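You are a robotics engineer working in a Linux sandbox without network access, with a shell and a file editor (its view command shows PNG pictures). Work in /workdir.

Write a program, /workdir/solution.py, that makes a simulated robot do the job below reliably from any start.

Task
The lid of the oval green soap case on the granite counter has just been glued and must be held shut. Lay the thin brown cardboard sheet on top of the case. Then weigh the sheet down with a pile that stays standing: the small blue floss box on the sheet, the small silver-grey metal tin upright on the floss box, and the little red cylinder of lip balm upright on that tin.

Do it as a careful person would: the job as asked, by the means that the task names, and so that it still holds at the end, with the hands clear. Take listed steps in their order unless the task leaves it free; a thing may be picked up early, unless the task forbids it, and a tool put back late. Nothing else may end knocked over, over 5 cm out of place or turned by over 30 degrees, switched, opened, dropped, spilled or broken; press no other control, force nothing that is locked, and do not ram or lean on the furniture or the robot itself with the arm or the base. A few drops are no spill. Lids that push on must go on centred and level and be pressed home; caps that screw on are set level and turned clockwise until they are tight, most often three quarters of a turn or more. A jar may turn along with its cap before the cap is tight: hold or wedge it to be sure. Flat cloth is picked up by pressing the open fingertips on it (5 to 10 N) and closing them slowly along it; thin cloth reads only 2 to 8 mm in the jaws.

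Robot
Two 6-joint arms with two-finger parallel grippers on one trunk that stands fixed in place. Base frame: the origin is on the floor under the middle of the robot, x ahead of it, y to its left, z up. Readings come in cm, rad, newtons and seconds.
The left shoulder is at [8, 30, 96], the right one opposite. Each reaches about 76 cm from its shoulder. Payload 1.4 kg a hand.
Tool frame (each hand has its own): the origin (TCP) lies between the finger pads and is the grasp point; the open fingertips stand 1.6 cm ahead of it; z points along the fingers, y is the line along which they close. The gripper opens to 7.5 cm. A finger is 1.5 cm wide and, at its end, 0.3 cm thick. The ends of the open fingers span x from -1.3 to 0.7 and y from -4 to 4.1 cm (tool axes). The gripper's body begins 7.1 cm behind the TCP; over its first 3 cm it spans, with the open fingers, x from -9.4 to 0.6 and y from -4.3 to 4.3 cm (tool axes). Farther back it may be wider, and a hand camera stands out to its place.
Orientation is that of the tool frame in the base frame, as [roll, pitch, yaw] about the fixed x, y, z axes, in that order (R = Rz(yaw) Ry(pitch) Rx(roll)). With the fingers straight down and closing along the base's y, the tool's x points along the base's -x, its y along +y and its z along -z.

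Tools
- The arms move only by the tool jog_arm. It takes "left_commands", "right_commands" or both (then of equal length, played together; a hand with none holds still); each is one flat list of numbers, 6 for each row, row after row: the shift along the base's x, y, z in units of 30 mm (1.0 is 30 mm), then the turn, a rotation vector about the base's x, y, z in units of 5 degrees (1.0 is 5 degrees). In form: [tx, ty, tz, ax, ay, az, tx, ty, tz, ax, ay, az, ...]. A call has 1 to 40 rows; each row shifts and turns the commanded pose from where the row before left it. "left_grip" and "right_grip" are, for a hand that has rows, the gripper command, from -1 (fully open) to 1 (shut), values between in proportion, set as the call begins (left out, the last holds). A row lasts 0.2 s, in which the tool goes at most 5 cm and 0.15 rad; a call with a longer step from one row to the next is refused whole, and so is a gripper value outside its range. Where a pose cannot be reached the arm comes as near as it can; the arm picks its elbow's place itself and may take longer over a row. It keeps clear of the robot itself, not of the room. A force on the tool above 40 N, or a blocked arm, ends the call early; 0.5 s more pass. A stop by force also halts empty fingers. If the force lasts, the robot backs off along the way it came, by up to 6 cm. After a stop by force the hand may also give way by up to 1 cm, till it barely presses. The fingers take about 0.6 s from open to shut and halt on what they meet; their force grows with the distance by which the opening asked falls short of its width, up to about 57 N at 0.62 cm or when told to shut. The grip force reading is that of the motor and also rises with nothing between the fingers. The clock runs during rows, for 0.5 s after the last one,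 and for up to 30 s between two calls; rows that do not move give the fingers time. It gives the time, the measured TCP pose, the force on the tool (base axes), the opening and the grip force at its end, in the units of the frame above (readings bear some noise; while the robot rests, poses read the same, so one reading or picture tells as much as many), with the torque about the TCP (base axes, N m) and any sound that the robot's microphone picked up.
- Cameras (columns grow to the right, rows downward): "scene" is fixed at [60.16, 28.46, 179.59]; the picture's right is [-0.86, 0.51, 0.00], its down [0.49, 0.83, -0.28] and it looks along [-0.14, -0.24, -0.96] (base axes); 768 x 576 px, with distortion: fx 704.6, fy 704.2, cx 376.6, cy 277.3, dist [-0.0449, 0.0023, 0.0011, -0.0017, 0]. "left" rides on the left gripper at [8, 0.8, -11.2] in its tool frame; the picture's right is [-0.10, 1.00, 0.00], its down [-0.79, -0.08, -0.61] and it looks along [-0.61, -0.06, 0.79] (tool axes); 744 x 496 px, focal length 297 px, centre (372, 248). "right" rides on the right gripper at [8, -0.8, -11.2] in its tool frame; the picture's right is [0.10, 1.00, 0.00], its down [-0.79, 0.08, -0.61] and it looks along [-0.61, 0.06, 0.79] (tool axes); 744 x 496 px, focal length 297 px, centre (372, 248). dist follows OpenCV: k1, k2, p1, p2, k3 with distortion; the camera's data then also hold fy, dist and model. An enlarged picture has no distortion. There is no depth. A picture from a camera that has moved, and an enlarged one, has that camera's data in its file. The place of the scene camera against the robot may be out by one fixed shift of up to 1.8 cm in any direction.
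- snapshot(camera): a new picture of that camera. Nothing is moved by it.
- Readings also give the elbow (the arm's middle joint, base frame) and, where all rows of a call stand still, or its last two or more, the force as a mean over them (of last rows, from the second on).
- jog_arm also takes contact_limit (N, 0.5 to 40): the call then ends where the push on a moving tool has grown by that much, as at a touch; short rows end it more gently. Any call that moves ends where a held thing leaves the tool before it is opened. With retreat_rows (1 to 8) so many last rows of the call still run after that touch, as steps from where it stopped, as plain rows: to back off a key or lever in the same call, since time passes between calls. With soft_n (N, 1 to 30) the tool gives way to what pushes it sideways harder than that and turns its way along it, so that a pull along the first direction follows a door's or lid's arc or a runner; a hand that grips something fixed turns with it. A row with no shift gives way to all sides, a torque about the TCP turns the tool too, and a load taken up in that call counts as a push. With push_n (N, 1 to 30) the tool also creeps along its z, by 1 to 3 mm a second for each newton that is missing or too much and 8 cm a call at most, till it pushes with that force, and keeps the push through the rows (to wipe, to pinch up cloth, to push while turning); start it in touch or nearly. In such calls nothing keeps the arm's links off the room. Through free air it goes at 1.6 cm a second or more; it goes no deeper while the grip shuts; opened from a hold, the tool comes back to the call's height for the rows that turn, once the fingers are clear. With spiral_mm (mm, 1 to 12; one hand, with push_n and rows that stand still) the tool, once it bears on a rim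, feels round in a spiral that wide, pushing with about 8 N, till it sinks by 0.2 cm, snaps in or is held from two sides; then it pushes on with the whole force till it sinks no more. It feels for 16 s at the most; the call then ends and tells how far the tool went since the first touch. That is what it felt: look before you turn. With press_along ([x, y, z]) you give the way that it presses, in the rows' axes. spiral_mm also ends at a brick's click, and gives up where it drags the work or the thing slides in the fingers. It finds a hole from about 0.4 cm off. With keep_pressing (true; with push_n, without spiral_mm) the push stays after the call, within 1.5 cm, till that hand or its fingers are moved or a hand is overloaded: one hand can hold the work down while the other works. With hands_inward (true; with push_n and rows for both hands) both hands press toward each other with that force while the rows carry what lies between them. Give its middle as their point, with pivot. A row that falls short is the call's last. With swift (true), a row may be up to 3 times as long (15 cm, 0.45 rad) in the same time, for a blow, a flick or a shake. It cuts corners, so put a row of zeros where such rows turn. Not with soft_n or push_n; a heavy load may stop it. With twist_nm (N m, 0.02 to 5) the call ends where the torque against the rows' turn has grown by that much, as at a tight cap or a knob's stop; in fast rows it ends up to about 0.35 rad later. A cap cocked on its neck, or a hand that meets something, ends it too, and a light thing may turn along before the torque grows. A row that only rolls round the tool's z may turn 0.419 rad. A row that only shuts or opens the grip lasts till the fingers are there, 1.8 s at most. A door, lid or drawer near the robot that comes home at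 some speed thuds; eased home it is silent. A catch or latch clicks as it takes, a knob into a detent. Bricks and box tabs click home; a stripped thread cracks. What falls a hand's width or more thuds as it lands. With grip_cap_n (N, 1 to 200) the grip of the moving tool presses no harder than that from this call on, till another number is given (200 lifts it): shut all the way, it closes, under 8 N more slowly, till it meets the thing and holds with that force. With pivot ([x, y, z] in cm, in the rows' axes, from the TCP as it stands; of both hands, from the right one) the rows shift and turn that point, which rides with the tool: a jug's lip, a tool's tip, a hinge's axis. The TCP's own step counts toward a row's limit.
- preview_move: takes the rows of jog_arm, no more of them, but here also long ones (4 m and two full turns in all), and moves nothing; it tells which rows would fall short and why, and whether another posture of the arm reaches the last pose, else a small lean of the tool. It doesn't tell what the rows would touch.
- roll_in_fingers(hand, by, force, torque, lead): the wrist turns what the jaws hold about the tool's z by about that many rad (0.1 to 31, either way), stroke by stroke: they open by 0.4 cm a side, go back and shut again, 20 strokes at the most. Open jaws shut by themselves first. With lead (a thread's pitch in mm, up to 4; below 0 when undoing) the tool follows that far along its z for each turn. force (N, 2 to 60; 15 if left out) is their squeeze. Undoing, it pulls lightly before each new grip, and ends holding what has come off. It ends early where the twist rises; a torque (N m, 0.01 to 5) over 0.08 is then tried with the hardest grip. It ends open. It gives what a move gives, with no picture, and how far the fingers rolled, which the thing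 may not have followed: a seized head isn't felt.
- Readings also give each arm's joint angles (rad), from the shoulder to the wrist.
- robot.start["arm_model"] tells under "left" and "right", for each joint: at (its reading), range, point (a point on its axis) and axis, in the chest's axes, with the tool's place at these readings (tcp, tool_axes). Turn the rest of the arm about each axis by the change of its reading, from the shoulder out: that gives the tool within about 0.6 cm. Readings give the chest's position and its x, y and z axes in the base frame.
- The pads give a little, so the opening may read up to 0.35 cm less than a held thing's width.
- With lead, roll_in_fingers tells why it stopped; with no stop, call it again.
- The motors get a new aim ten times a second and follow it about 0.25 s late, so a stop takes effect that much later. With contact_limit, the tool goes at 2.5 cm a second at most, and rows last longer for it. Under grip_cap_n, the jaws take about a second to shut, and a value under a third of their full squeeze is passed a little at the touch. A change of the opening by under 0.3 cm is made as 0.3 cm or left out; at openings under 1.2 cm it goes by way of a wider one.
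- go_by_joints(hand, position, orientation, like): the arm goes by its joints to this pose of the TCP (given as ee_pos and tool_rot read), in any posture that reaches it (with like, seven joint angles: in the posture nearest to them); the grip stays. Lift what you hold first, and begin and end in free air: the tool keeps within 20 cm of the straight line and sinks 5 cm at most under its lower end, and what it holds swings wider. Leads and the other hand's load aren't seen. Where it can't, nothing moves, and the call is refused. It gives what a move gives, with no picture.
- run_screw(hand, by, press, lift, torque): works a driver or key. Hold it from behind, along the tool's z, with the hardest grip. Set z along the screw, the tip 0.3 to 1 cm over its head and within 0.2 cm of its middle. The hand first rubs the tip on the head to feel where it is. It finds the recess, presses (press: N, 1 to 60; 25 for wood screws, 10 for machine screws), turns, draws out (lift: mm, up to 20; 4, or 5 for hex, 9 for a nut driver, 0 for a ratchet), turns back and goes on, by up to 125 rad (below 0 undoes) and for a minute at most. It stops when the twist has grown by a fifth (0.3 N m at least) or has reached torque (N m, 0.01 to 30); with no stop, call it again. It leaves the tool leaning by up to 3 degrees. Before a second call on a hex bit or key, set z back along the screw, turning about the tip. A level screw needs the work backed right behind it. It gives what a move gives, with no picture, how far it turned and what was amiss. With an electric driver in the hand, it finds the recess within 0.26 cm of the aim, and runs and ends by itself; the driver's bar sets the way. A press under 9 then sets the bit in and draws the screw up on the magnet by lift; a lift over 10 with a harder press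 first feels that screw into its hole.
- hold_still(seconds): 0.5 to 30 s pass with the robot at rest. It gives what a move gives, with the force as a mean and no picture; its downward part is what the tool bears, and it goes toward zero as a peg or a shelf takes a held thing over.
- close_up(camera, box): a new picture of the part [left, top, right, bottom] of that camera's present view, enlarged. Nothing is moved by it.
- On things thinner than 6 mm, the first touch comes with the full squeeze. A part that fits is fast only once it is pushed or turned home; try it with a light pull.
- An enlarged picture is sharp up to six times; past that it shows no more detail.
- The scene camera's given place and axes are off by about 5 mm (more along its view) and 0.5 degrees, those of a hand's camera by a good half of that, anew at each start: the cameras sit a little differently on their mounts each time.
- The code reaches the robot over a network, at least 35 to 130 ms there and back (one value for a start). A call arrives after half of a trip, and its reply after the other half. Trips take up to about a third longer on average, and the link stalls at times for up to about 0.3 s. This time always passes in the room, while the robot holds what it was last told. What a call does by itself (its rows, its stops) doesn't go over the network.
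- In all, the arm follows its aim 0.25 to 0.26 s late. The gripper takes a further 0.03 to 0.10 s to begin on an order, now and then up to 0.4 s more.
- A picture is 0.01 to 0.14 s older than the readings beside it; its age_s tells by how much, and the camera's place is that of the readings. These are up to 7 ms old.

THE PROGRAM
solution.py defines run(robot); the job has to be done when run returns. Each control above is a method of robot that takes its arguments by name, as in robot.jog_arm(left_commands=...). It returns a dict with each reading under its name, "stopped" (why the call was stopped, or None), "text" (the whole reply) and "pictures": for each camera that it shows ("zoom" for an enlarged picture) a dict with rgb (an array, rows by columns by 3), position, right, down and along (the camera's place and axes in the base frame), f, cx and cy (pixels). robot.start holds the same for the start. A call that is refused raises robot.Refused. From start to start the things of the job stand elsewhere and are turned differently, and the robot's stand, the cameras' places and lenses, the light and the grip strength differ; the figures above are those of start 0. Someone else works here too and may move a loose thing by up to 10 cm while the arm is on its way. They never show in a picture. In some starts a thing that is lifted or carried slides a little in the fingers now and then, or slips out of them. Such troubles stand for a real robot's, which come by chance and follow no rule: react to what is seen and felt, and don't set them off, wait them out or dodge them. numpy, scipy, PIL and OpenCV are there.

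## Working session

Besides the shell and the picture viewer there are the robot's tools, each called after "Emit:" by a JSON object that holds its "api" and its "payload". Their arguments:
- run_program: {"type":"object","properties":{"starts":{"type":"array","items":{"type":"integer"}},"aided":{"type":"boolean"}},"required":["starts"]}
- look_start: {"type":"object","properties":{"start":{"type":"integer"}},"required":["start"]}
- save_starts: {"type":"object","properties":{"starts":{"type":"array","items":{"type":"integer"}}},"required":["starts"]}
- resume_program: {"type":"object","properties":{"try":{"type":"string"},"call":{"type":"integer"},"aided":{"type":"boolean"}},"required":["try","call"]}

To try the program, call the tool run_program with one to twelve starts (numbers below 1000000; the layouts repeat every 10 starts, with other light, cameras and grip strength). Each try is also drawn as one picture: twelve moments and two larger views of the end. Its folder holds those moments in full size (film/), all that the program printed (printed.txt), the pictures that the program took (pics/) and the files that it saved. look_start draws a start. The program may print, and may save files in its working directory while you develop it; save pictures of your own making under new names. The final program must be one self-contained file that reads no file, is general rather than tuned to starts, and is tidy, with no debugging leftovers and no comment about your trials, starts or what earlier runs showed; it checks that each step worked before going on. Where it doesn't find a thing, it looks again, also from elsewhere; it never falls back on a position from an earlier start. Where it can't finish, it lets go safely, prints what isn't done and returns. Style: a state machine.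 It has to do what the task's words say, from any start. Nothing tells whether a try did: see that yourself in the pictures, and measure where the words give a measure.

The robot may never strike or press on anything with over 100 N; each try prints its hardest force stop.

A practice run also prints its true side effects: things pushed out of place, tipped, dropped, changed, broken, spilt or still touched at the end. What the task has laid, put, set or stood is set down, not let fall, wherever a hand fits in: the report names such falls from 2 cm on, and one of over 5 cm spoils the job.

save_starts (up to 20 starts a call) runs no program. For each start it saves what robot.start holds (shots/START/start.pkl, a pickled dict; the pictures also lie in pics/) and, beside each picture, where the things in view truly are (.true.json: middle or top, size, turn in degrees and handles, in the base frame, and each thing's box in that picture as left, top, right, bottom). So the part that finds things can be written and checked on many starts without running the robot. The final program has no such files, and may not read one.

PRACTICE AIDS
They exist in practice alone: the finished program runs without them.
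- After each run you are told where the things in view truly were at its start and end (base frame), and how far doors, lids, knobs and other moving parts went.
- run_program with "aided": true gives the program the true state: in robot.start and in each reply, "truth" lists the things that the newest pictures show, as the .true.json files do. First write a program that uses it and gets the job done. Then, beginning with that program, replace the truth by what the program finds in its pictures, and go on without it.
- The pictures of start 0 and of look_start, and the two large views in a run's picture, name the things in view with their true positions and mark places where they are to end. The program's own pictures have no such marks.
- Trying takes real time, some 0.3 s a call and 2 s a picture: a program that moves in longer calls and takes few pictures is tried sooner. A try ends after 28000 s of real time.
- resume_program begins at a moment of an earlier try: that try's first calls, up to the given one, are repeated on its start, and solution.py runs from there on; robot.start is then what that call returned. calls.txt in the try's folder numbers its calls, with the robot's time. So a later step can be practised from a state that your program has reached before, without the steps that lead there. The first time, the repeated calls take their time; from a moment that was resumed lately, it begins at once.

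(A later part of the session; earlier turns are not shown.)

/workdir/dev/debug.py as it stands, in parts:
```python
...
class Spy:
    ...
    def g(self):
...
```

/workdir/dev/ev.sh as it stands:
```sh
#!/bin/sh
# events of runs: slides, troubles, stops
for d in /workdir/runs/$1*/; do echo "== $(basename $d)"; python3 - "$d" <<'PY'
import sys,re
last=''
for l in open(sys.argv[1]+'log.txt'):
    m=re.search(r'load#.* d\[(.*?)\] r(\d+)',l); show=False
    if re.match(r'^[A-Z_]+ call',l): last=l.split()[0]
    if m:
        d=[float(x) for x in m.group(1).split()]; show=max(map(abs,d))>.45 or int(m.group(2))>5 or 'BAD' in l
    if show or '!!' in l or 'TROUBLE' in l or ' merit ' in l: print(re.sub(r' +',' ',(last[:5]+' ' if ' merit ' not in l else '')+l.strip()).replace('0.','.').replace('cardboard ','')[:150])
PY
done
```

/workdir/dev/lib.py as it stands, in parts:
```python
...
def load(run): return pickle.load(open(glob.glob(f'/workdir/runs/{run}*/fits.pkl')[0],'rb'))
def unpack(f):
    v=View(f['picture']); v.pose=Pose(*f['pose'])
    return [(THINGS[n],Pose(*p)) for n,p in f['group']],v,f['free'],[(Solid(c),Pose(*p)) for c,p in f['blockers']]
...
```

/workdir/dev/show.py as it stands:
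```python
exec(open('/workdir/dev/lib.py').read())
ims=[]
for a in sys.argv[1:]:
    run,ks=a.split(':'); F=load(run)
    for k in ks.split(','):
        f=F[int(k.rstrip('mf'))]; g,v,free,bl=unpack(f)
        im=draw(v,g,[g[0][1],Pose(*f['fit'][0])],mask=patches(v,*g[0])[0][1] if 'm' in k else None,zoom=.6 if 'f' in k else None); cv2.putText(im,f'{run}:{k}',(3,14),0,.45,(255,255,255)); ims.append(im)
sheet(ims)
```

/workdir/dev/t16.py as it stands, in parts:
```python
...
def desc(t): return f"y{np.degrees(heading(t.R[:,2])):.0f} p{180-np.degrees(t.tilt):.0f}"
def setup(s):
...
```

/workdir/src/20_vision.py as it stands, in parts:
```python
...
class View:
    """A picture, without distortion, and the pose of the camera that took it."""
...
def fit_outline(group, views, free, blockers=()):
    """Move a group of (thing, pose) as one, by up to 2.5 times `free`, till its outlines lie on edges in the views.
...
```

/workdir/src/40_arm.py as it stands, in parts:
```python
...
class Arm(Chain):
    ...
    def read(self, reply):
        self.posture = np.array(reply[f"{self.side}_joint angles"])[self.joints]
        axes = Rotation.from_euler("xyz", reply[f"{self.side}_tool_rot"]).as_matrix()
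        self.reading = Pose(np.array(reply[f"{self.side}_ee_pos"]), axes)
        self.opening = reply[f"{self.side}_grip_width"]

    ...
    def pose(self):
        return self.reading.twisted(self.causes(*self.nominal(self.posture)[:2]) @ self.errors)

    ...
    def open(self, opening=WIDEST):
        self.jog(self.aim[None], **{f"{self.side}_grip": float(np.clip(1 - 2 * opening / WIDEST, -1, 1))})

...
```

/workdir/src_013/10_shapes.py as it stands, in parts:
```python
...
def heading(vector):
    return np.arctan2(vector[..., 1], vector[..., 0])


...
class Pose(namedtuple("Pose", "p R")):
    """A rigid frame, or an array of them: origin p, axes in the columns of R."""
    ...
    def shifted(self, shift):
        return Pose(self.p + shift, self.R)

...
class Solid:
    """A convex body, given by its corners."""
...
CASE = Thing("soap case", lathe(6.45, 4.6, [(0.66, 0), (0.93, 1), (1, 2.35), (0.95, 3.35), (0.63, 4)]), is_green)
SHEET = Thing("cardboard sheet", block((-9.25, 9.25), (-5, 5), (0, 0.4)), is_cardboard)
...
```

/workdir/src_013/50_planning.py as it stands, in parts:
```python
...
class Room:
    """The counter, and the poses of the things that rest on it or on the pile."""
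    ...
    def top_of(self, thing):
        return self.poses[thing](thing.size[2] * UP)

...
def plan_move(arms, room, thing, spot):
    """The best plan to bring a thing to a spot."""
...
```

```bash
cd /workdir && cat dev/lib.py; ls runs/014_start105; head -60 runs/014_start105/log.txt | cut -c1-150; python3 -c "
import pickle
c=pickle.load(open('runs/014_start105/counter.pkl','rb'))
print({k:v for k,v in c.items() if k in('z','front','right','left','basin')})
"
```

```text
import sys,pickle,time,json,glob
exec(''.join(open(f).read() for f in sorted(glob.glob('/workdir/src/[0-9]*.py'))))
np.set_printoptions(precision=2,suppress=True,linewidth=190)
THINGS={t.name:t for t in PILE}
def load(run): return pickle.load(open(glob.glob(f'/workdir/runs/{run}*/fits.pkl')[0],'rb'))
def unpack(f):
    v=View(f['picture']); v.pose=Pose(*f['pose'])
    return [(THINGS[n],Pose(*p)) for n,p in f['group']],v,f['free'],[(Solid(c),Pose(*p)) for c,p in f['blockers']]
def draw(v,group,poses,size=(372,330),mask=None,zoom=None):
    im=v.rgb.copy() if mask is None else np.dstack([(v.colour(mask)*255).astype(np.uint8)]*3)
    c=v.project(group[0][1](group[0][0].solid.corners)); mid=(c.min(0)+c.max(0))/2; k=zoom or min(3,.62*min(size)/np.ptp(c,axis=0).max())
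    sg=-1 if v.size[0]==744 else 1
    M=np.array([[sg*k,0,size[0]/2-sg*k*mid[0]],[0,sg*k,size[1]/2-sg*k*mid[1]]]); im=cv2.warpAffine(im,M,size)
    for pose,col in zip(poses,((255,255,0),(255,0,255))):
        for th,p in group:
            for so,_ in patches(v,th,p):
                for u in v.project(outline(v,so,pose@group[0][1].inverse()@p,60)[0]): cv2.circle(im,tuple(np.rint(M@np.r_[u,1]).astype(int)),1,col,-1)
    return im
def sheet(ims,cols=4,out='/workdir/dev/m.png'):
    ims=ims+[ims[0]*0]*(-len(ims)%cols)
    cv2.imwrite(out,np.vstack([np.hstack(ims[i:i+cols]) for i in range(0,len(ims),cols)])[...,::-1])
calls.txt
counter.pkl
film
film.png
fits.pkl
joints.pkl
log.txt
pics
printed.txt
solution.py
UNFOLD call 0 t=0
     slide [-3.   0.   9.5] [  0. -10.   0.] got [-3.04 -0.07  9.43] [ 0.1 -9.7  0.1] F[1 0 0]
   fit#0 hand fingerx2 d[-0.08  0.26 -0.11] r[ 0.1 -0.  -0.1] e0.67 c1.00 v0.55
     slide [-3.   0.   9.5] [  0. -10.   0.] got [-2.99 -0.02  9.32] [-0.2 -9.6  0. ] F[ 0  0 -1]
   fit#1 hand fingerx2 d[ 0.55 -0.09 -0.36] r[-0.  -0.2  0.1] e0.58 c1.00 v0.62
MAP call 6 t=11
   fit#6 zoom cardboard sheetx1 d[-0.09  0.14 -0.38] r[ 0.   0.  -0.1] e0.64 c1.00 v1.00
   fit#7 zoom cardboard sheetx1 d[-0.32  0.19 -1.07] r[0. 0. 0.] e0.79 c1.00 v1.00
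   fit#8 zoom cardboard sheetx1 d[-0.35  0.6  -1.18] r[0.  0.  0.2] e0.62 c0.95 v1.00
   fit#9 zoom cardboard sheetx1 d[-0.34 -1.01 -1.13] r[0.  0.  0.1] e0.64 c0.84 v1.00
   fit#11 zoom cardboard sheetx1 d[0.   0.22 0.  ] r[ 0.  0. -0.] e0.81 c1.00 v1.00
   fit#16 zoom soap casex1 d[-0.06 -0.12  0.  ] r[ 0.   0.  -3.4] e0.49 c1.00 v1.00
   fit#17 zoom soap casex1 d[-0.01  0.06  0.  ] r[0.  0.  0.6] e0.50 c1.00 v1.00
   fit#34 zoom floss boxx1 d[ 0.01 -0.03  0.  ] r[ 0.   0.  -0.2] e0.79 c0.75 v1.00
   fit#35 zoom floss boxx1 d[ 0.14 -0.28  0.  ] r[ 0.   0.  -0.1] e0.44 c0.73 v1.00
   fit#36 zoom floss boxx1 d[ 0.01 -0.03  0.  ] r[ 0.   0.  -0.2] e0.78 c0.75 v1.00
   fit#37 zoom floss boxx1 d[ 0.14 -0.28  0.  ] r[ 0.   0.  -0.1] e0.44 c0.73 v1.00
   fit#38 zoom floss boxx1 d[0.03 0.   0.  ] r[ 0.   0.  -0.2] e0.46 c0.53 v1.00
   fit#47 zoom tinx1 d[0.14 0.04 0.  ] r[0. 0. 0.] e0.42 c1.00 v1.00
   fit#48 zoom tinx1 d[-0.02  0.03  0.  ] r[ 0.  -0.  -0.6] e0.19 c0.64 v1.00 GONE
   fit#51 zoom lip balmx1 d[-0.02  0.07  0.  ] r[0. 0. 0.] e0.53 c1.00 v1.00
   fit#52 zoom lip balmx1 d[-0.05  0.01  0.  ] r[ 0.  0. -1.] e0.32 c0.88 v0.99 BAD
CALIBRATE call 18 t=11
   locate left ok doubt 6.79 d[-1.68  0.37 -1.19] r[ 2.7 -0.9 -1.5]
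   locate left ok doubt 2.46 d[-0.72  0.13  0.26] r[-0.2 -0.6  0.2]
   locate left ok doubt 1.08 d[-0.21 -0.24 -0.08] r[-0.1 -0.7 -0.1]
   locate left ok doubt 0.51 d[ 0.15 -0.01  0.03] r[ 0.   0.1 -0. ]
   locate right ok doubt 7.32 d[-1.62 -0.02 -0.71] r[ 0.  -1.8  0.8]
   locate right ok doubt 2.14 d[-0.71 -0.03  0.5 ] r[ 0.3 -0.6 -0.2]
   locate right ok doubt 0.92 d[-0.49  0.23 -0.19] r[ 0.7 -0.3  0.2]
   locate right ok doubt 0.47 d[-0.02  0.16  0.13] r[ 0.  -0.4  0.1]
SURVEY call 36 t=80
   fit#53 zoom lip balmx1 d[0. 0. 0.] r[0. 0. 0.] e0.52 c1.00 v1.00
   fit#54 zoom tinx1 d[0.01 0.01 0.  ] r[0. 0. 0.] e0.45 c1.00 v1.00
   fit#55 zoom floss boxx1 d[0. 0. 0.] r[0. 0. 0.] e0.80 c0.76 v1.00
   fit#56 zoom floss boxx1 d[ 0.13 -0.25  0.  ] r[0. 0. 0.] e0.45 c0.73 v1.00
   fit#57 zoom cardboard sheetx1 d[-0.   -0.24  0.  ] r[0. 0. 0.] e0.83 c1.00 v1.00
   fit#58 zoom soap casex1 d[ 0. -0.  0.] r[ 0.  0. -0.] e0.51 c1.00 v1.00
PLAN call 42 t=80
  TROUBLE no hand can bring the cardboard sheet to the pile
RECOVER call 42 t=80
SURVEY call 42 t=80
   fit#59 zoom lip balmx1 d[-0. -0.  0.] r[0. 0. 0.] e0.54 c1.00 v1.00
   fit#60 zoom tinx1 d[-0. -0.  0.] r[0. 0. 0.] e0.42 c1.00 v1.00
   fit#61 zoom floss boxx1 d[-0. -0.  0.] r[ 0.  0. -0.] e0.79 c0.75 v1.00
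   fit#62 zoom floss boxx1 d[ 0.13 -0.25  0.  ] r[ 0.  0. -0.] e0.45 c0.73 v1.00
   fit#63 zoom cardboard sheetx1 d[0.   0.24 0.  ] r[ 0.  0. -0.] e0.81 c1.00 v1.00
   fit#64 zoom soap casex1 d[-0.  0.  0.] r[0. 0. 0.] e0.51 c1.00 v1.00
PLAN call 48 t=80
  TROUBLE no hand can bring the cardboard sheet to the pile
RECOVER call 48 t=80
SURVEY call 48 t=80
   fit#65 zoom lip balmx1 d[0. 0. 0.] r[0. 0. 0.] e0.52 c1.00 v1.00
   fit#66 zoom tinx1 d[0. 0. 0.] r[0. 0. 0.] e0.43 c1.00 v1.00
   fit#67 zoom floss boxx1 d[0. 0. 0.] r[0. 0. 0.] e0.78 c0.76 v1.00
   fit#68 zoom floss boxx1 d[ 0.13 -0.25  0.  ] r[0. 0. 0.] e0.45 c0.73 v1.00
   fit#69 zoom cardboard sheetx1 d[-0.   -0.24  0.  ] r[0. 0. 0.] e0.83 c1.00 v1.00
   fit#70 zoom soap casex1 d[ 0. -0.  0.] r[ 0.  0. -0.] e0.51 c1.00 v1.00
PLAN call 54 t=80
  TROUBLE no hand can bring the cardboard sheet to the pile
{'z': np.float64(84.93187086161085), 'front': np.float64(36.003868981998195), 'right': np.float64(-5.838936700801116), 'left': np.float64(49.88), 'basin': (array([65.28, 21.72]), np.float64(16.641730679229248))}
```

```bash
cd /workdir && awk '/^REACH/{n++} n>=2 && n<3' runs/014_start109/log.txt | cut -c1-140 | head -60
```

```text
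REACH call 108 t=166
   locate left -- doubt 0.47 d[0. 0. 0.] r[0. 0. 0.]
   fit#182 hand soap casex1 d[-0.03 -0.17 -0.47] r[ 0.   0.  -0.1] e0.61 c0.74 v0.46
   fit#183 hand floss boxx1 d[ 0.08 -0.19 -0.07] r[0.  0.  0.2] e0.70 c1.00 v0.51
   fit#184 hand tinx1 d[-0.43  0.1   0.1 ] r[0. 0. 0.] e0.90 c0.85 v1.00
   fit#185 hand lip balmx1 d[-0.37  0.07  0.14] r[0. 0. 0.] e0.88 c0.80 v0.82
   fit#186 hand cardboard sheetx1 d[0.37 0.15 0.12] r[0.  0.  0.2] e0.60 c0.40 v0.53
   locate left -- doubt 0.61 d[0. 0. 0.] r[0. 0. 0.]
   fit#194 hand floss boxx1 d[-0.33 -0.01  0.19] r[ 0.   0.  -0.7] e0.78 c0.20 v0.26 BAD
   fit#195 hand tinx1 d[-0.32 -0.25  0.23] r[0. 0. 0.] e0.83 c0.74 v0.91
   fit#196 hand lip balmx1 d[-0.44  0.02  0.18] r[0. 0. 0.] e0.74 c0.39 v0.64 BAD
     slide [ 2.98 -0.53 -0.18] [-0.  -0.   0.3] got [ 3.09 -0.48  0.22] [-0.1 -0.9  0.5] F[-2  0  2]
     slide [-0.12 -0.05 -0.4 ] [ 0.1  0.8 -0.2] got [-0.06 -0.07 -0.43] [ 0.3  0.9 -0.3] F[-1  0  2]
   locate left -- doubt 0.60 d[0. 0. 0.] r[0. 0. 0.]
   fit#205 hand floss boxx1 d[-0.72 -0.29  0.26] r[0.  0.  0.3] e0.19 c0.00 v0.11 BAD
   fit#206 hand tinx1 d[-0.33 -0.24  0.24] r[0. 0. 0.] e0.65 c0.56 v0.78
   fit#207 hand lip balmx1 d[0.02 0.55 0.26] r[0. 0. 0.] e0.41 c0.19 v0.17 BAD
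  TROUBLE the hand's camera doesn't show the floss box
RECOVER call 119 t=205
     slide [-4.79  0.91  1.44] [0. 0. 0.] got [-5.04  0.88  1.1 ] [-0.3  0.7  0.4] F[ 4  1 -2]
   fit#215 zoom lip balmx1 d[-0. -0.  0.] r[0. 0. 0.] e0.81 c1.00 v1.00
   fit#216 zoom tinx1 d[ 0. -0.  0.] r[0. 0. 0.] e0.65 c1.00 v1.00
   fit#217 zoom floss boxx1 d[-0.06  0.21  0.  ] r[ 0.   0.  -0.1] e0.54 c0.78 v1.00
   fit#218 zoom floss boxx1 d[-0.32  0.06  0.  ] r[0.  0.  0.2] e0.48 c0.79 v1.00
   fit#219 zoom cardboard sheetx1 d[ 0. -0.  0.] r[ 0.  0. -0.] e0.98 c1.00 v1.00
SURVEY call 126 t=210
   fit#220 zoom lip balmx1 d[-0.  0.  0.] r[0. 0. 0.] e0.83 c1.00 v1.00
   fit#221 zoom tinx1 d[-0.  0.  0.] r[0. 0. 0.] e0.66 c1.00 v1.00
   fit#222 zoom floss boxx1 d[0. 0. 0.] r[ 0.   0.  -0.1] e0.56 c0.78 v1.00
   fit#223 zoom floss boxx1 d[0.24 0.11 0.  ] r[0.  0.  0.3] e0.47 c0.75 v1.00
   fit#224 zoom cardboard sheetx1 d[-0.  0.  0.] r[0. 0. 0.] e0.99 c1.00 v1.00
PLAN call 132 t=215
  floss box left merit -1.71 yaw -11 pitch 85 spot [57.44  5.4  85.67] grip [1.2 0.  2.3]
```

```bash
cd /workdir && cat > dev/t27.py <<'E'
exec(open('/workdir/dev/t16.py').read())
def shifted_setup(s, sh):
    arms,room,S=setup(s); sh=np.array(sh,float); C=room.counter
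    for a in arms: a.errors[:3]=sh
    C.front+=sh[0]; C.right+=sh[1]; C.left+=sh[1]; C.z+=sh[2]; C.corner=C.corner.shifted(sh); C.basin=(C.basin[0]+sh[:2],C.basin[1]); C.origin=C.origin+sh[:2]
    room.poses={t:p.shifted(sh) for t,p in room.poses.items()}
    return arms,room,S
if 't27' in sys.argv[0]:
  for sh in ((0,0,0),(-1.5,0,-1.07)):
    arms,room,S=shifted_setup(5,sh)
    p=plan_move(arms,room,SHEET,room.top_of(CASE)); print(sh,S,p.merit, p.pick and desc(p.pick))
    old=Room.PLINTH; Room.PLINTH=Solid(old.corners+sh); p=plan_move(arms,room,SHEET,room.top_of(CASE)); print('  plinth shifted',p.merit, p.pick and desc(p.pick)); Room.PLINTH=old
E
python3 dev/t27.py; python3 dev/show.py 014_start109:183,194,205,183f,194f,205f,194m,205m
```

```text
(0, 0, 0) [40.5  8.2 86.2] -2.321712603383302 y0 p78
  plinth shifted -2.321712603383302 y0 p78
(-1.5, 0, -1.07) [40.5  8.2 86.2] -inf None
  plinth shifted -2.3179651138473707 y0 p78
```

View /workdir/dev/m.png

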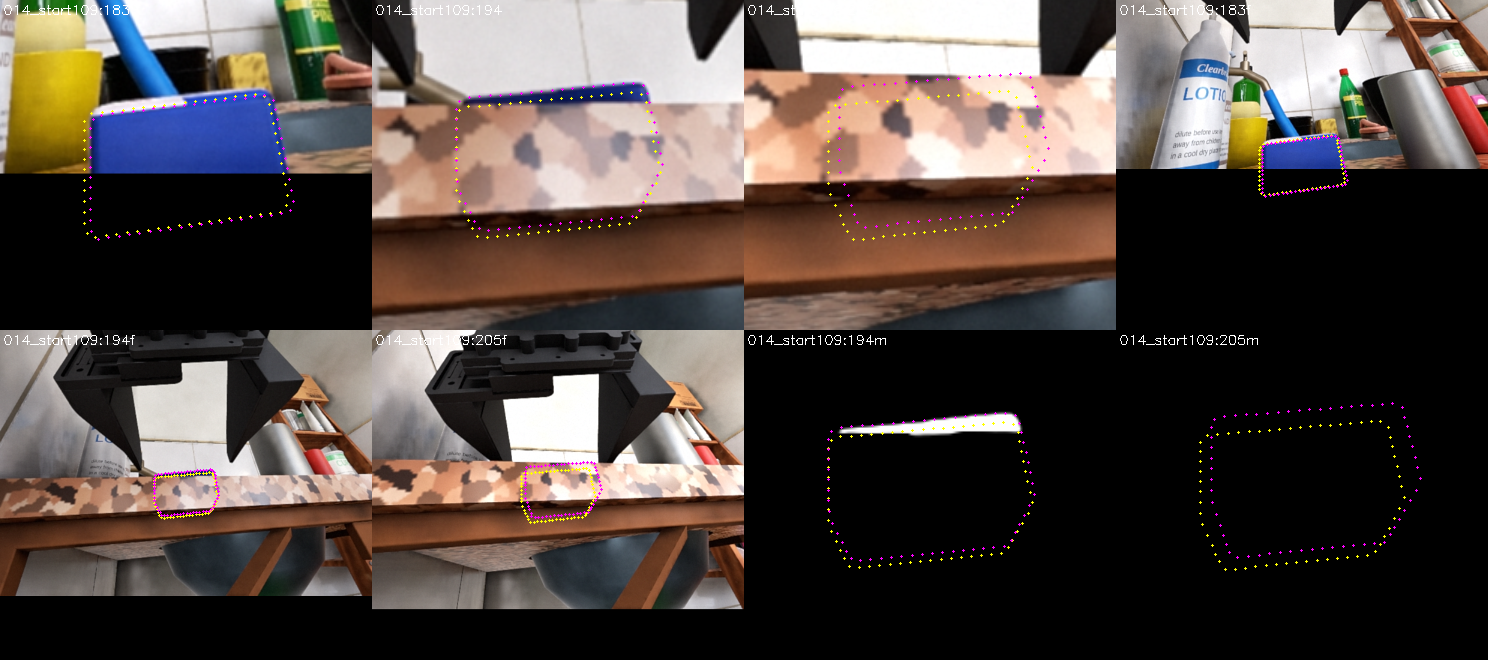

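```bash
cd /workdir && dev/ev.sh 014_start104; dev/ev.sh 014_start106; grep -n -B32 -A12 "TROUBLE" runs/014_start104/log.txt | grep -v "locate\|sheetx1\|casex1\|balmx1\|boxx1" | cut -c1-150
```

```text
== 014_start104
sheet right merit -1.52 yaw 10 pitch 81 spot [64. 9.12 9.63] grip [-7.5 5. 1.1]
CARRY load#135 t=123 at [65.6 .4 95.3] d[ .7 .2 -. ] r4 e.81 c1.00 tilt 3 w.34 g18.7 true 3 [ .6 -.4 .8]
floss box left merit -.80 yaw -14 pitch 55 spot [64.07 9.02 91.03] grip [. . 2.3]
tin left merit -.82 yaw 60 pitch 50 spot [63.96 8.91 94.03] grip [. . 5.2]
CARRY load#418 t=259 at [ 63.9 9. 102.2] d[ .1 -.1 -.6] r0 e.77 c.99 tilt 0 w4.72 g12.2 true 2 [ .6 -.4 .7]
SET_D TROUBLE the tin has not come down on its spot
tin left merit -.82 yaw 60 pitch 50 spot [64.43 8.45 94.03] grip
lip balm left merit -.30 yaw 10 pitch 65 spot [ 64.45 8.3 101.03] grip [. . 3.6]
GRASP load#678 t=384 at [54.7 29. 92.2] d[ .2 . -1.3] r2 e.92 c1.00 tilt 2 w3.1 g16.4 true 2 [ .6 -.4 .7]
== 014_start106
sheet right merit -3.74 yaw 19 pitch 78 spot [52.05 -.73 89.29] grip [-5. 5. 1.1]
GRASP load#104 t=110 at [34.7 1.1 89.4] d[ .6 . -.1] r1 e.95 c.97 tilt 11 w.36 g15.9 true 11 [-1.2 -.7 -.5]
CARRY load#125 t=120 at [47.5 -3.8 95.3] d[ .7 -. -.1] r5 e.88 c.97 tilt 7 w.36 g15.3 true 8 [-1.1 -.7 -.5]
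tin left merit -.21 yaw -10 pitch 50 spot [41.76 1.76 85.29] grip [. . 4.2]
floss box left merit -.65 yaw 5 pitch 50 spot [52.3 -.82 89.69] grip [. . 2.3]
CARRY load#363 t=276 at [5. 7.7 98.3] d[ .2 -.1 -.1] r6 e.84 c.96 tilt 6 w6.16 g15.4 true 5 [-1.1 -.7 -.6]
tin left merit -.14 yaw 2 pitch 50 spot [52.03 -.84 92.69] grip [. . 4.2]
CARRY !! stopped stopped in row 7 (left hand): the held thing left the tool; the commanded pose is now the measured one
CARRY !! at [43.33 8.91 96.95] opening 1.74 over counter 11.7
CARRY TROUBLE the left arm was stopped: stopped in row 7 (left hand): the held thing left the tool; the commanded pose is now the measured one
lip balm left merit -.14 yaw -40 pitch 50 spot [46.24 33.8 85.29] grip [. . 3.6]
REACH TROUBLE the lip balm is no longer where it was
tin left merit -3.96 yaw 34 pitch 10 spot [41.12 14.6 85.29] grip [. . 5.2]
CARRY load#570 t=452 at [44.4 16.1 92. ] d[ . -. -.] r0 e.40 c.63 BAD tilt 77 w4.68 g14.4 true 77 [-1.2 -.7 -.7]
tin right merit -.06 yaw 46 pitch 50 spot [52.03 -.85 92.69] grip [. . 4.2]
lip balm left merit -.19 yaw 10 pitch 55 spot [52.21 -.87 99.69] grip [. . 3.6]
252-     slide [0.03 0.11 0.32] [ 0.  -0.2 -0.2] got [0.04 0.19 0.85] [-0.3 -0.8 -0.4] F[ 5 -3  1]
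253-     slide [-0.02 -0.08 -0.53] [0.3 0.5 0.2] got [-0.09 -0.16 -0.66] [0.4 0.8 0. ] F[-6  3 -3]
255-   load#449 t=270 at [ 64.1   8.7 100.3] d[ 0.1 -0.  -0.1] r0 e0.65 c0.98 tilt 0 w4.72 g11.9 true 1 [ 0.6 -0.4  0.6]
258-   fit#459 hand floss boxx2 d[ 0.35 -0.46 -0.57] r[0. 0. 0.] e0.67 c0.89 v0.80
259-SET_DOWN call 203 t=270
260-     slide [ 0.1  -0.06 -0.95] [-0.1 -0.1  0.1] got [ 0.13  0.03 -0.78] [-0.1 -0.4  0.3] F[ 7 -2  2]
261-     slide [ 0.02 -0.08 -0.48] [-0.   0.1 -0.1] got [ 0.17 -0.17 -0.06] [-0.2 -0.5 -0.2] F[ 5 -2  1]
262-     slide [-0.08  0.03 -0.45] [0.1 0.4 0. ] got [-0.01 -0.08 -0.1 ] [-0.2 -0.  -0.2] F[1 0 1]
263-     slide [-0.    0.   -0.39] [0. 0. 0.] got [ 0.07 -0.04  0.02] [-0.  -0.3  0. ] F[ 6 -2  2]
265-   load#460 t=278 at [64.4  8.4 99.4] d[-0.1  0.1  0.1] r0 e0.67 c0.99 tilt 1 w4.72 g11.3 true 0 [ 0.5 -0.4  0.7]
268-   fit#470 hand floss boxx2 d[ 0.48 -0.5  -0.48] r[0. 0. 0.] e0.53 c0.94 v0.81
269-     slide [ 0.    0.   -0.41] [0. 0. 0.] got [ 0.21 -0.02 -0.06] [-0.3 -0.8  0. ] F[ 6 -3  5]
270-     slide [-0.    0.   -0.38] [0. 0. 0.] got [ 0.16 -0.08 -0.01] [-0.2 -0.5 -0. ] F[ 6 -2  3]
271-     slide [-0.    0.   -0.37] [0. 0. 0.] got [ 0.12 -0.04 -0.03] [-0.2 -0.6 -0.1] F[ 8 -2  4]
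273-   load#471 t=284 at [64.9  8.2 99.3] d[-0.2  0.1  0.2] r0 e0.69 c0.96 tilt 3 w4.72 g12.2 true 0 [ 0.4 -0.3  0.8]
276-   fit#481 hand floss boxx2 d[ 0.67 -0.56 -0.46] r[0. 0. 0.] e0.53 c0.95 v0.78
277-     slide [ 0.02  0.05 -0.46] [0.9 1.7 0.1] got [ 0.31 -0.04 -0.11] [0.4 0.4 0.2] F[-7  3  0]
278-     slide [-0.    0.   -0.39] [0. 0. 0.] got [ 0.12 -0.01  0.02] [-0.2 -0.5 -0.1] F[ 5 -1  4]
279-     slide [-0.    0.   -0.41] [0. 0. 0.] got [ 0.07 -0.06 -0.  ] [-0.2 -0.5 -0. ] F[ 7 -3  5]
281-   load#482 t=290 at [65.3  8.1 99.3] d[-0.1  0.   0. ] r0 e0.78 c0.94 tilt 4 w4.72 g12.2 true 1 [ 0.4 -0.3  0.8]
283-   fit#492 hand floss boxx2 d[ 0.1  -0.07 -0.45] r[0. 0. 0.] e0.55 c0.94 v0.72
284:  TROUBLE the tin has not come down on its spot
285-RECOVER call 219 t=290
286-     slide [0. 0. 2.] [0. 0. 0.] got [-0.16  0.11 -0.02] [0.9 2.2 0.1] F[-7  3 -1]
290-   load#496 t=297 at [ 59.6  12.7 100.8] d[ 0.2 -0.  -0.2] r0 e0.78 c0.96 tilt 5 w4.72 g11.6 true 7 [ 0.6 -0.   0.7]
294-   load#506 t=301 at [ 58.2  18.7 101.8] d[-0.1  0.   0.1] r0 e0.77 c0.78 tilt 5 w4.72 g11.9 true 6 [ 0.5 -0.2  0.7]
```

```bash
cd /workdir && python3 dev/show.py 014_start104:459,449,470,460,492,459m,459f,482; grep -h "x2 d" runs/01[34]*/log.txt | grep -v finger | awk '{$1="";print}' | sed 's/r\[.*\] e/e/' | cut -c1-75 | awk 'NR%3==0' | head -60
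```

```text
 hand cardboard sheetx2 d[0. 0.63 0.31] e0.64 c0.93 v1.00
 hand cardboard sheetx2 d[-0.01 0.17 0.09] e0.41 c0.70 v1.00
 hand tinx2 d[ 0.08 -0.19 0.07] e0.94 c1.00 v0.28
 hand tinx2 d[-0.05 0.09 0.14] e0.94 c0.98 v0.59
 hand cardboard sheetx2 d[0.02 0.03 0.02] e0.83 c0.87 v0.96
 hand floss boxx2 d[0.06 0.12 0.01] e0.75 c0.67 v0.79
 hand tinx2 d[-0.11 0.07 0. ] e0.86 c0.98 v0.64
 hand cardboard sheetx2 d[-0.18 0.66 0.39] e0.54 c0.94 v1.00
 hand floss boxx2 d[ 0.07 -0.09 -0.01] e0.81 c0.54 v0.64
 hand tinx2 d[-0.02 -0.08 0.41] e0.77 c0.93 v0.17 BAD
 hand cardboard sheetx2 d[-0.01 -0.04 0.08] e0.85 c1.00 v0.77
 hand floss boxx2 d[-0.01 -0.01 0.08] e0.92 c0.58 v0.66
 hand tinx2 d[-0.17 0.05 0.07] e0.89 c1.00 v0.13 BAD
 hand tinx2 d[-0.14 0.39 -0.03] e0.68 c1.00 v0.61
 hand cardboard sheetx2 d[-0.05 0.01 0.15] e0.80 c0.87 v0.53
 hand floss boxx2 d[0.12 0.14 0.08] e0.89 c0.85 v0.71
 hand tinx2 d[0.01 0.02 0.26] e0.80 c0.94 v0.74
 hand cardboard sheetx2 d[ 0.07 -0.01 0.04] e0.90 c0.79 v0.88
 hand floss boxx2 d[ 0.35 -0.46 -0.57] e0.67 c0.89 v0.80
 hand floss boxx2 d[ 0.1 -0.07 -0.45] e0.55 c0.94 v0.72
 hand floss boxx2 d[ 0.13 0.1 -0.02] e0.68 c0.96 v0.68
 hand cardboard sheetx2 d[-0.01 -0.12 0.16] e0.89 c0.98 v0.80
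 hand cardboard sheetx2 d[-0.09 0.26 0.11] e0.66 c0.84 v0.57
 hand floss boxx2 d[ 0.11 0.02 -0.04] e0.79 c0.96 v0.74
 hand tinx2 d[-0.07 0.21 0.18] e0.79 c0.91 v0.89
 hand cardboard sheetx2 d[0.08 0.16 0.17] e0.87 c0.73 v0.69
 hand floss boxx2 d[0.07 0.24 0.19] e0.87 c0.71 v0.93
 hand tinx2 d[-0.27 0.1 0.21] e0.95 c0.96 v0.64
```

View /workdir/dev/m.png

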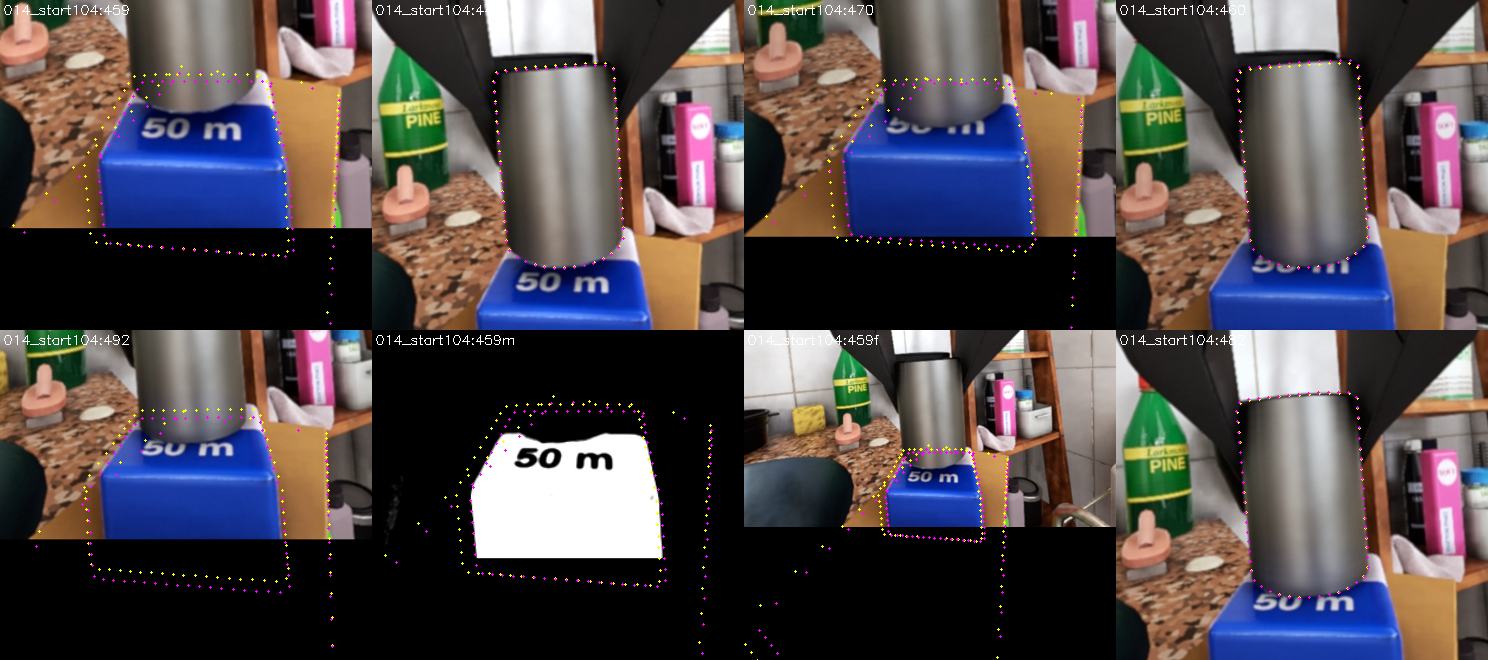

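```bash
cd /workdir && grep -n "zoom floss\|opening \|^RELEASE\|merit" runs/014_start104/log.txt | cut -c1-110 | head -24; echo; grep -n -B14 -A3 "left the tool" runs/014_start106/log.txt | grep -v "locate\|hand .*x1" | cut -c1-150; grep -n "thud\|sound" runs/014_start106/log.txt; python3 - <<'E'
from PIL import Image
im=Image.open('/workdir/runs/014_start106/film.png'); print(im.size)
E
```

```text
16:   fit#34 zoom floss boxx1 d[0.02 0.03 0.  ] r[0.  0.  1.2] e0.38 c0.72 v1.00 BAD
17:   fit#35 zoom floss boxx1 d[-0.12  0.29  0.  ] r[0.  0.  0.8] e0.45 c0.74 v1.00
18:   fit#36 zoom floss boxx1 d[0.02 0.02 0.  ] r[0.  0.  0.9] e0.38 c0.72 v1.00 BAD
19:   fit#37 zoom floss boxx1 d[-0.13  0.3   0.  ] r[0.  0.  0.4] e0.45 c0.74 v1.00
20:   fit#38 zoom floss boxx1 d[0.18 0.31 0.  ] r[ 0.   0.  -4.2] e0.34 c0.48 v1.00 BAD
21:   fit#39 zoom floss boxx1 d[0.03 0.08 0.  ] r[-0.   0.  -3.9] e0.36 c0.51 v1.00 BAD
39:   fit#56 zoom floss boxx1 d[ 0. -0.  0.] r[ 0.  0. -0.] e0.45 c0.74 v1.00
40:   fit#57 zoom floss boxx1 d[ 0.15 -0.26  0.  ] r[0.  0.  0.3] e0.38 c0.72 v1.00 BAD
44:  cardboard sheet right merit -1.52 yaw 10 pitch 81 spot [64.    9.12 90.63] grip [-7.5  5.   1.1]
65:  opening 0.34
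97:RELEASE call 94 t=132
103:   fit#187 zoom floss boxx1 d[ 0. -0.  0.] r[ 0.  0. -0.] e0.45 c0.74 v1.00
104:   fit#188 zoom floss boxx1 d[ 0.14 -0.27  0.  ] r[0.  0.  0.4] e0.40 c0.72 v1.00
107:  floss box left merit -0.80 yaw -14 pitch 55 spot [64.07  9.02 91.03] grip [0.  0.  2.3]
140:  opening 5.83
189:RELEASE call 150 t=202
195:   fit#331 zoom floss boxx1 d[-0.11 -0.11  0.  ] r[ 0.  0. -2.] e0.46 c0.68 v1.00
196:   fit#332 zoom floss boxx1 d[-0.05 -0.39  0.  ] r[ 0.  0. -2.] e0.44 c0.70 v1.00
198:  tin left merit -0.82 yaw 60 pitch 50 spot [63.96  8.91 94.03] grip [0.  0.  5.2]
219:  opening 4.72
288:   fit#494 zoom floss boxx1 d[ 0.19 -0.78  0.  ] r[ 0.   0.  -0.3] e0.51 c0.23 v0.11 BAD
309:   fit#547 zoom floss boxx1 d[ 0.42 -0.19  0.  ] r[ 0.   0.  -0.3] e0.42 c0.69 v1.00
310:   fit#548 zoom floss boxx1 d[ 0.47 -0.46  0.  ] r[ 0.   0.  -0.3] e0.44 c0.70 v1.00
312:  tin left merit -0.82 yaw 60 pitch 50 spot [64.43  8.45 94.03] grip 

301-GRASP call 221 t=325
308-     slide [ 0.36 -0.11 -0.01] [-0.3 -0.4 -0. ] got [ 0.5  -0.16  0.07] [-0.4 -0.7 -0.1] F[-1 -1  1]
309-     slide [0. 0. 2.] [0. 0. 0.] got [-0.49  0.31  1.2 ] [ 0.9  1.3 -0. ] F[-1  0 -3]
310-     slide [ 0.49 -0.31  0.8 ] [-0.9 -1.3  0. ] got [ 0.55 -0.32  1.02] [-0.8 -1.4  0.3] F[ 1  0 -2]
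312-   load#478 t=335 at [42.  10.6 91.7] d[-0.  0.  0.] r0 e0.54 c0.81 tilt 0 w4.7 g12.5 true 0 [-1.1 -0.6 -0.6]
313-  opening 4.7
314-CARRY call 228 t=335
315:   !! stopped stopped in row 7 (left hand): the held thing left the tool; the commanded pose is now the measured one
316-   !! at [43.33  8.91 96.95] opening 1.74 over counter 11.7
317:  TROUBLE the left arm was stopped: stopped in row 7 (left hand): the held thing left the tool; the commanded pose is now the measured one
318-RECOVER call 229 t=340
319-     slide [-3.76  0.14  4.13] [0. 0. 0.] got [-3.7   0.1   3.93] [ 0.1  0.2 -0.2] F[ 1  1 -2]
320-   fit#479 zoom lip balmx1 d[-0.  0.  0.] r[0. 0. 0.] e0.81 c0.99 v1.00
(1280, 1000)
```

View /workdir/runs/014_start106/film.png

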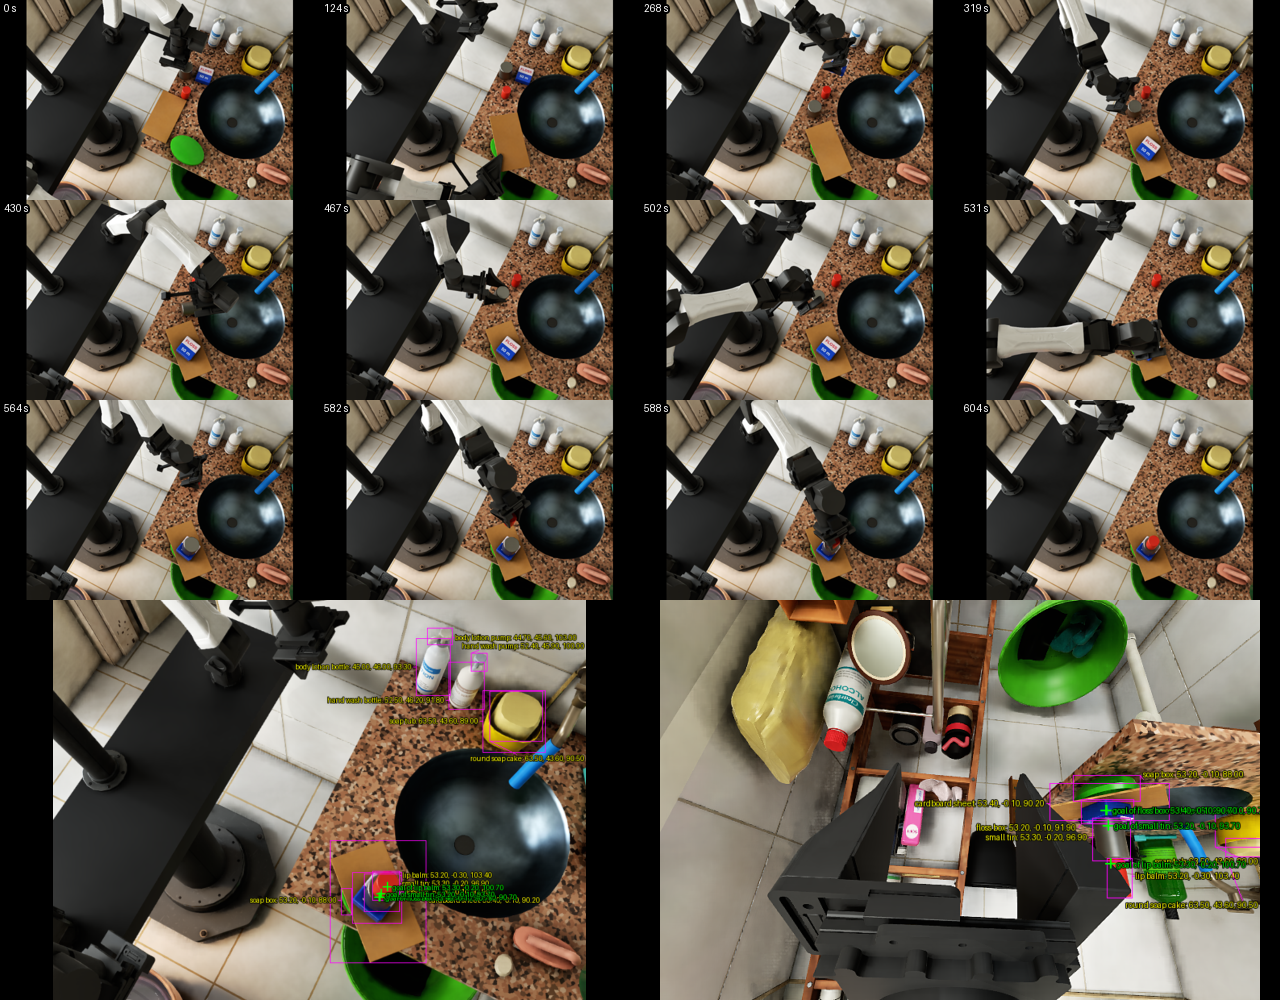

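```bash
cd /workdir && cat > dev/t28.py <<'E'
exec(open('/workdir/dev/lib.py').read())
from collections import defaultdict
def half(p,k):
    q=dict(p); q['rgb']=cv2.resize(np.asarray(p['rgb']),None,fx=1/k,fy=1/k,interpolation=cv2.INTER_AREA)
    for n in('f','fy','cx','cy'):
        if n in q: q[n]=q[n]/k
    return q
N={'soap case':'soap box','tin':'small tin'}
rows=defaultdict(list)
for run in sorted(glob.glob('runs/01[34]*')):
    F=load(run.split('/')[1]); seen=set()
    for i,f in enumerate(F):
        if f['kind']!='zoom' or f['state'] not in('map','survey','recover') or f['fit'][3]<.5: continue
        name=f['group'][0][0]; pose=Pose(*f['fit'][0]); key=(name,tuple(np.round(pose.p/1.5)),round(heading(pose.R[:,0])%np.pi/.5),round(pose.tilt))
        if key in seen: continue
        seen.add(key); g,v,free,bl=unpack(f); t=[t for t in f['truth'] if t['name']==N.get(name,name)]
        if not t: continue
        t=t[0]; off=np.linalg.norm(pose(g[0][0].solid.middle)-t['centre']); ok=off<3 and abs(np.degrees(pose.tilt)-t['tilt'])%180<20
        if name=='floss box' and ok: 
            dy=abs((np.degrees(heading(pose.R[:,0]))-t['yaw']+90)%180-90); ok='right' if dy<20 else 'quarter'
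        out=[f['fit'][1]]
        for k in(2,3):
            vv=View(half(f['picture'],k)); vv.pose=v.pose; out.append(fit_outline(g,[vv],free,bl).edge)
        rows[name,ok].append(out)
for k,v in sorted(rows.items(),key=str):
    v=np.array(v); print(k,len(v),'min',v.min(0),'med',np.median(v,0),'max',v.max(0))
E
time python3 dev/t28.py
```

```text
('cardboard sheet', np.False_) 8 min [0.56 0.57 0.58] med [0.57 0.6  0.62] max [0.64 0.65 0.9 ]
('cardboard sheet', np.True_) 25 min [0.56 0.56 0.58] med [0.86 0.96 0.97] max [1. 1. 1.]
('floss box', 'quarter') 20 min [0.3  0.45 0.42] med [0.44 0.47 0.48] max [0.6  0.69 0.68]
('floss box', 'right') 18 min [0.38 0.49 0.63] med [0.62 0.9  0.94] max [0.91 1.   1.  ]
('floss box', np.False_) 20 min [0.34 0.34 0.34] med [0.42 0.46 0.49] max [0.61 0.76 0.79]
('lip balm', np.False_) 12 min [0.05 0.11 0.23] med [0.23 0.33 0.45] max [0.37 0.45 0.59]
('lip balm', np.True_) 19 min [0.53 0.72 0.75] med [0.89 0.97 0.98] max [1. 1. 1.]
('soap case', np.False_) 6 min [0.1  0.17 0.19] med [0.12 0.2  0.21] max [0.2  0.3  0.35]
('soap case', np.True_) 17 min [0.11 0.16 0.21] med [0.54 0.75 0.99] max [0.91 1.   1.  ]
('tin', np.False_) 14 min [0.09 0.16 0.16] med [0.15 0.21 0.26] max [0.25 0.33 0.41]
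('tin', np.True_) 24 min [0.42 0.43 0.39] med [0.75 0.72 0.74] max [0.94 0.92 0.98]
real	0m22.513s
user	0m37.995s
sys	0m1.734s
```

```bash
cd /workdir && for r in runs/014_start10[1467] runs/013_start[03]; do python3 - $r <<'E'
import sys,re
st='';out=[];cur=''
for l in open(sys.argv[1]+'/log.txt'):
    m=re.match(r'^([A-Z_]+) call',l)
    if m:
        st=m.group(1)
        if st=='SET_DOWN': cur+='\n  '
        if st=='RELEASE': cur+=' R '
    if ' merit ' in l: name=l.split()[0]
    m=re.match(r'\s+slide \[(.*?)\] \[.*?\] got \[(.*?)\]',l)
    if m and st in('SET_DOWN','RELEASE'):
        a,b=[[float(x) for x in g.split()] for g in m.groups()]
        cur+=f"{a[2]:.1f}>{b[2]:.1f} " if st=='SET_DOWN' else f"{name} err {b[0]-a[0]:.1f} {b[1]-a[1]:.1f} {b[2]-a[2]:.1f}"
    if 'load#' in l and st=='SET_DOWN': cur+='| '
print(sys.argv[1][5:],cur.replace('0.','.'))
E
done
```

```text
014_start101 
  -1.0>-.6 -.7>-.9 |  R cardboard err -.1 -.1 -.2
  -1.0>-1.1 -.4>-.1 |  R tin err .0 -.1 .2
  -.9>-1.0 -.3>-.2 |  R floss err .3 -.1 .2
  -1.0>-1.3 -.2>-.0 |  R tin err .3 -.1 .3
  -1.0>-.7 -.6>-.8 |  R lip err -.0 .1 .0
014_start104 
  -1.1>-.7 -.7>-.8 |  R cardboard err .1 -.1 -.1
  -.7>-.9 |  R floss err -.1 -.0 .1
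  -.9>-.8 -.5>-.1 -.5>-.1 -.4>.0 | -.4>-.1 -.4>-.0 -.4>-.0 | -.5>-.1 -.4>.0 -.4>-.0 | 
  -.8>-.8 -.3>-.4 |  R tin err .3 -.1 .7
  -.9>-1.0 -.3>-.3 |  R lip err .2 -.1 .5
014_start106 
  -1.1>-1.1 -.5>-.3 -.3>-.0 |  R cardboard err -.1 -.1 -.7
  -1.0>-.8 -.5>-.5 |  R tin err .2 .1 .1
  -.6>-.5 -.3>-.3 |  R floss err .0 -.1 .2
  -1.1>-1.1 -.4>-.4 |  R tin err .0 .1 .1
  -1.2>-1.3 -.4>-.4 |  R tin err .2 .2 .7
  -.8>-.6 -.5>-.6 |  R lip err .2 -.2 .3
014_start107 
  -1.0>-.8 -.5>-.0 -.4>-.3 -.3>-.0 |  R cardboard err -.1 -.1 -1.0
  -1.1>-1.1 -.5>-.5 |  R tin err .3 .1 .5
  -.5>-.5 |  R floss err .2 -.1 .4
  -.9>-.8 -.4>-.5 |  R tin err .2 -.2 .5
  -.9>-.8 -.4>-.3 | -.5>-.2 -.4>-.0 -.4>.0 |  R lip err -.0 .0 -.4
013_start0 
  -1.1>-1.0 -.5>-.4 -.3>-.0 -.3>-.0 -.2>-.1 -.2>-.1 |  R cardboard err -.2 .1 -2.3
  -.7>.1 | -.8>-.6 -.5>-.5 -.2>-.1 |  R floss err .2 .1 -.8
  -1.1>-1.4 -.3>-.2 -.2>-.0 -.2>.0 -.2>-.0 -.2>-.0 |  R tin err .0 -.2 -1.1
  -1.0>-.9 -.5>-.2 -.3>.0 -.4>-.0 |  R lip err -.0 -.0 -.6
013_start3 
  -.8>.3 | -.9>-.7 -.5>-.1 -.5>-.1 | -.4>-.0 -.4>-.1 -.3>-.1 |  R cardboard err -.4 .1 -2.6
  -1.2>-.8 -.7>-.1 -.7>-.6 -.3>-.2 |  R floss err .0 -.1 -.8
  -.8>-1.2 |  R tin err .1 .1 -.8
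  -1.0>-.6 -.7>-.5 -.4>-.1 -.3>.0 -.3>-.0 |  R lip err -.1 .0 -.8
```

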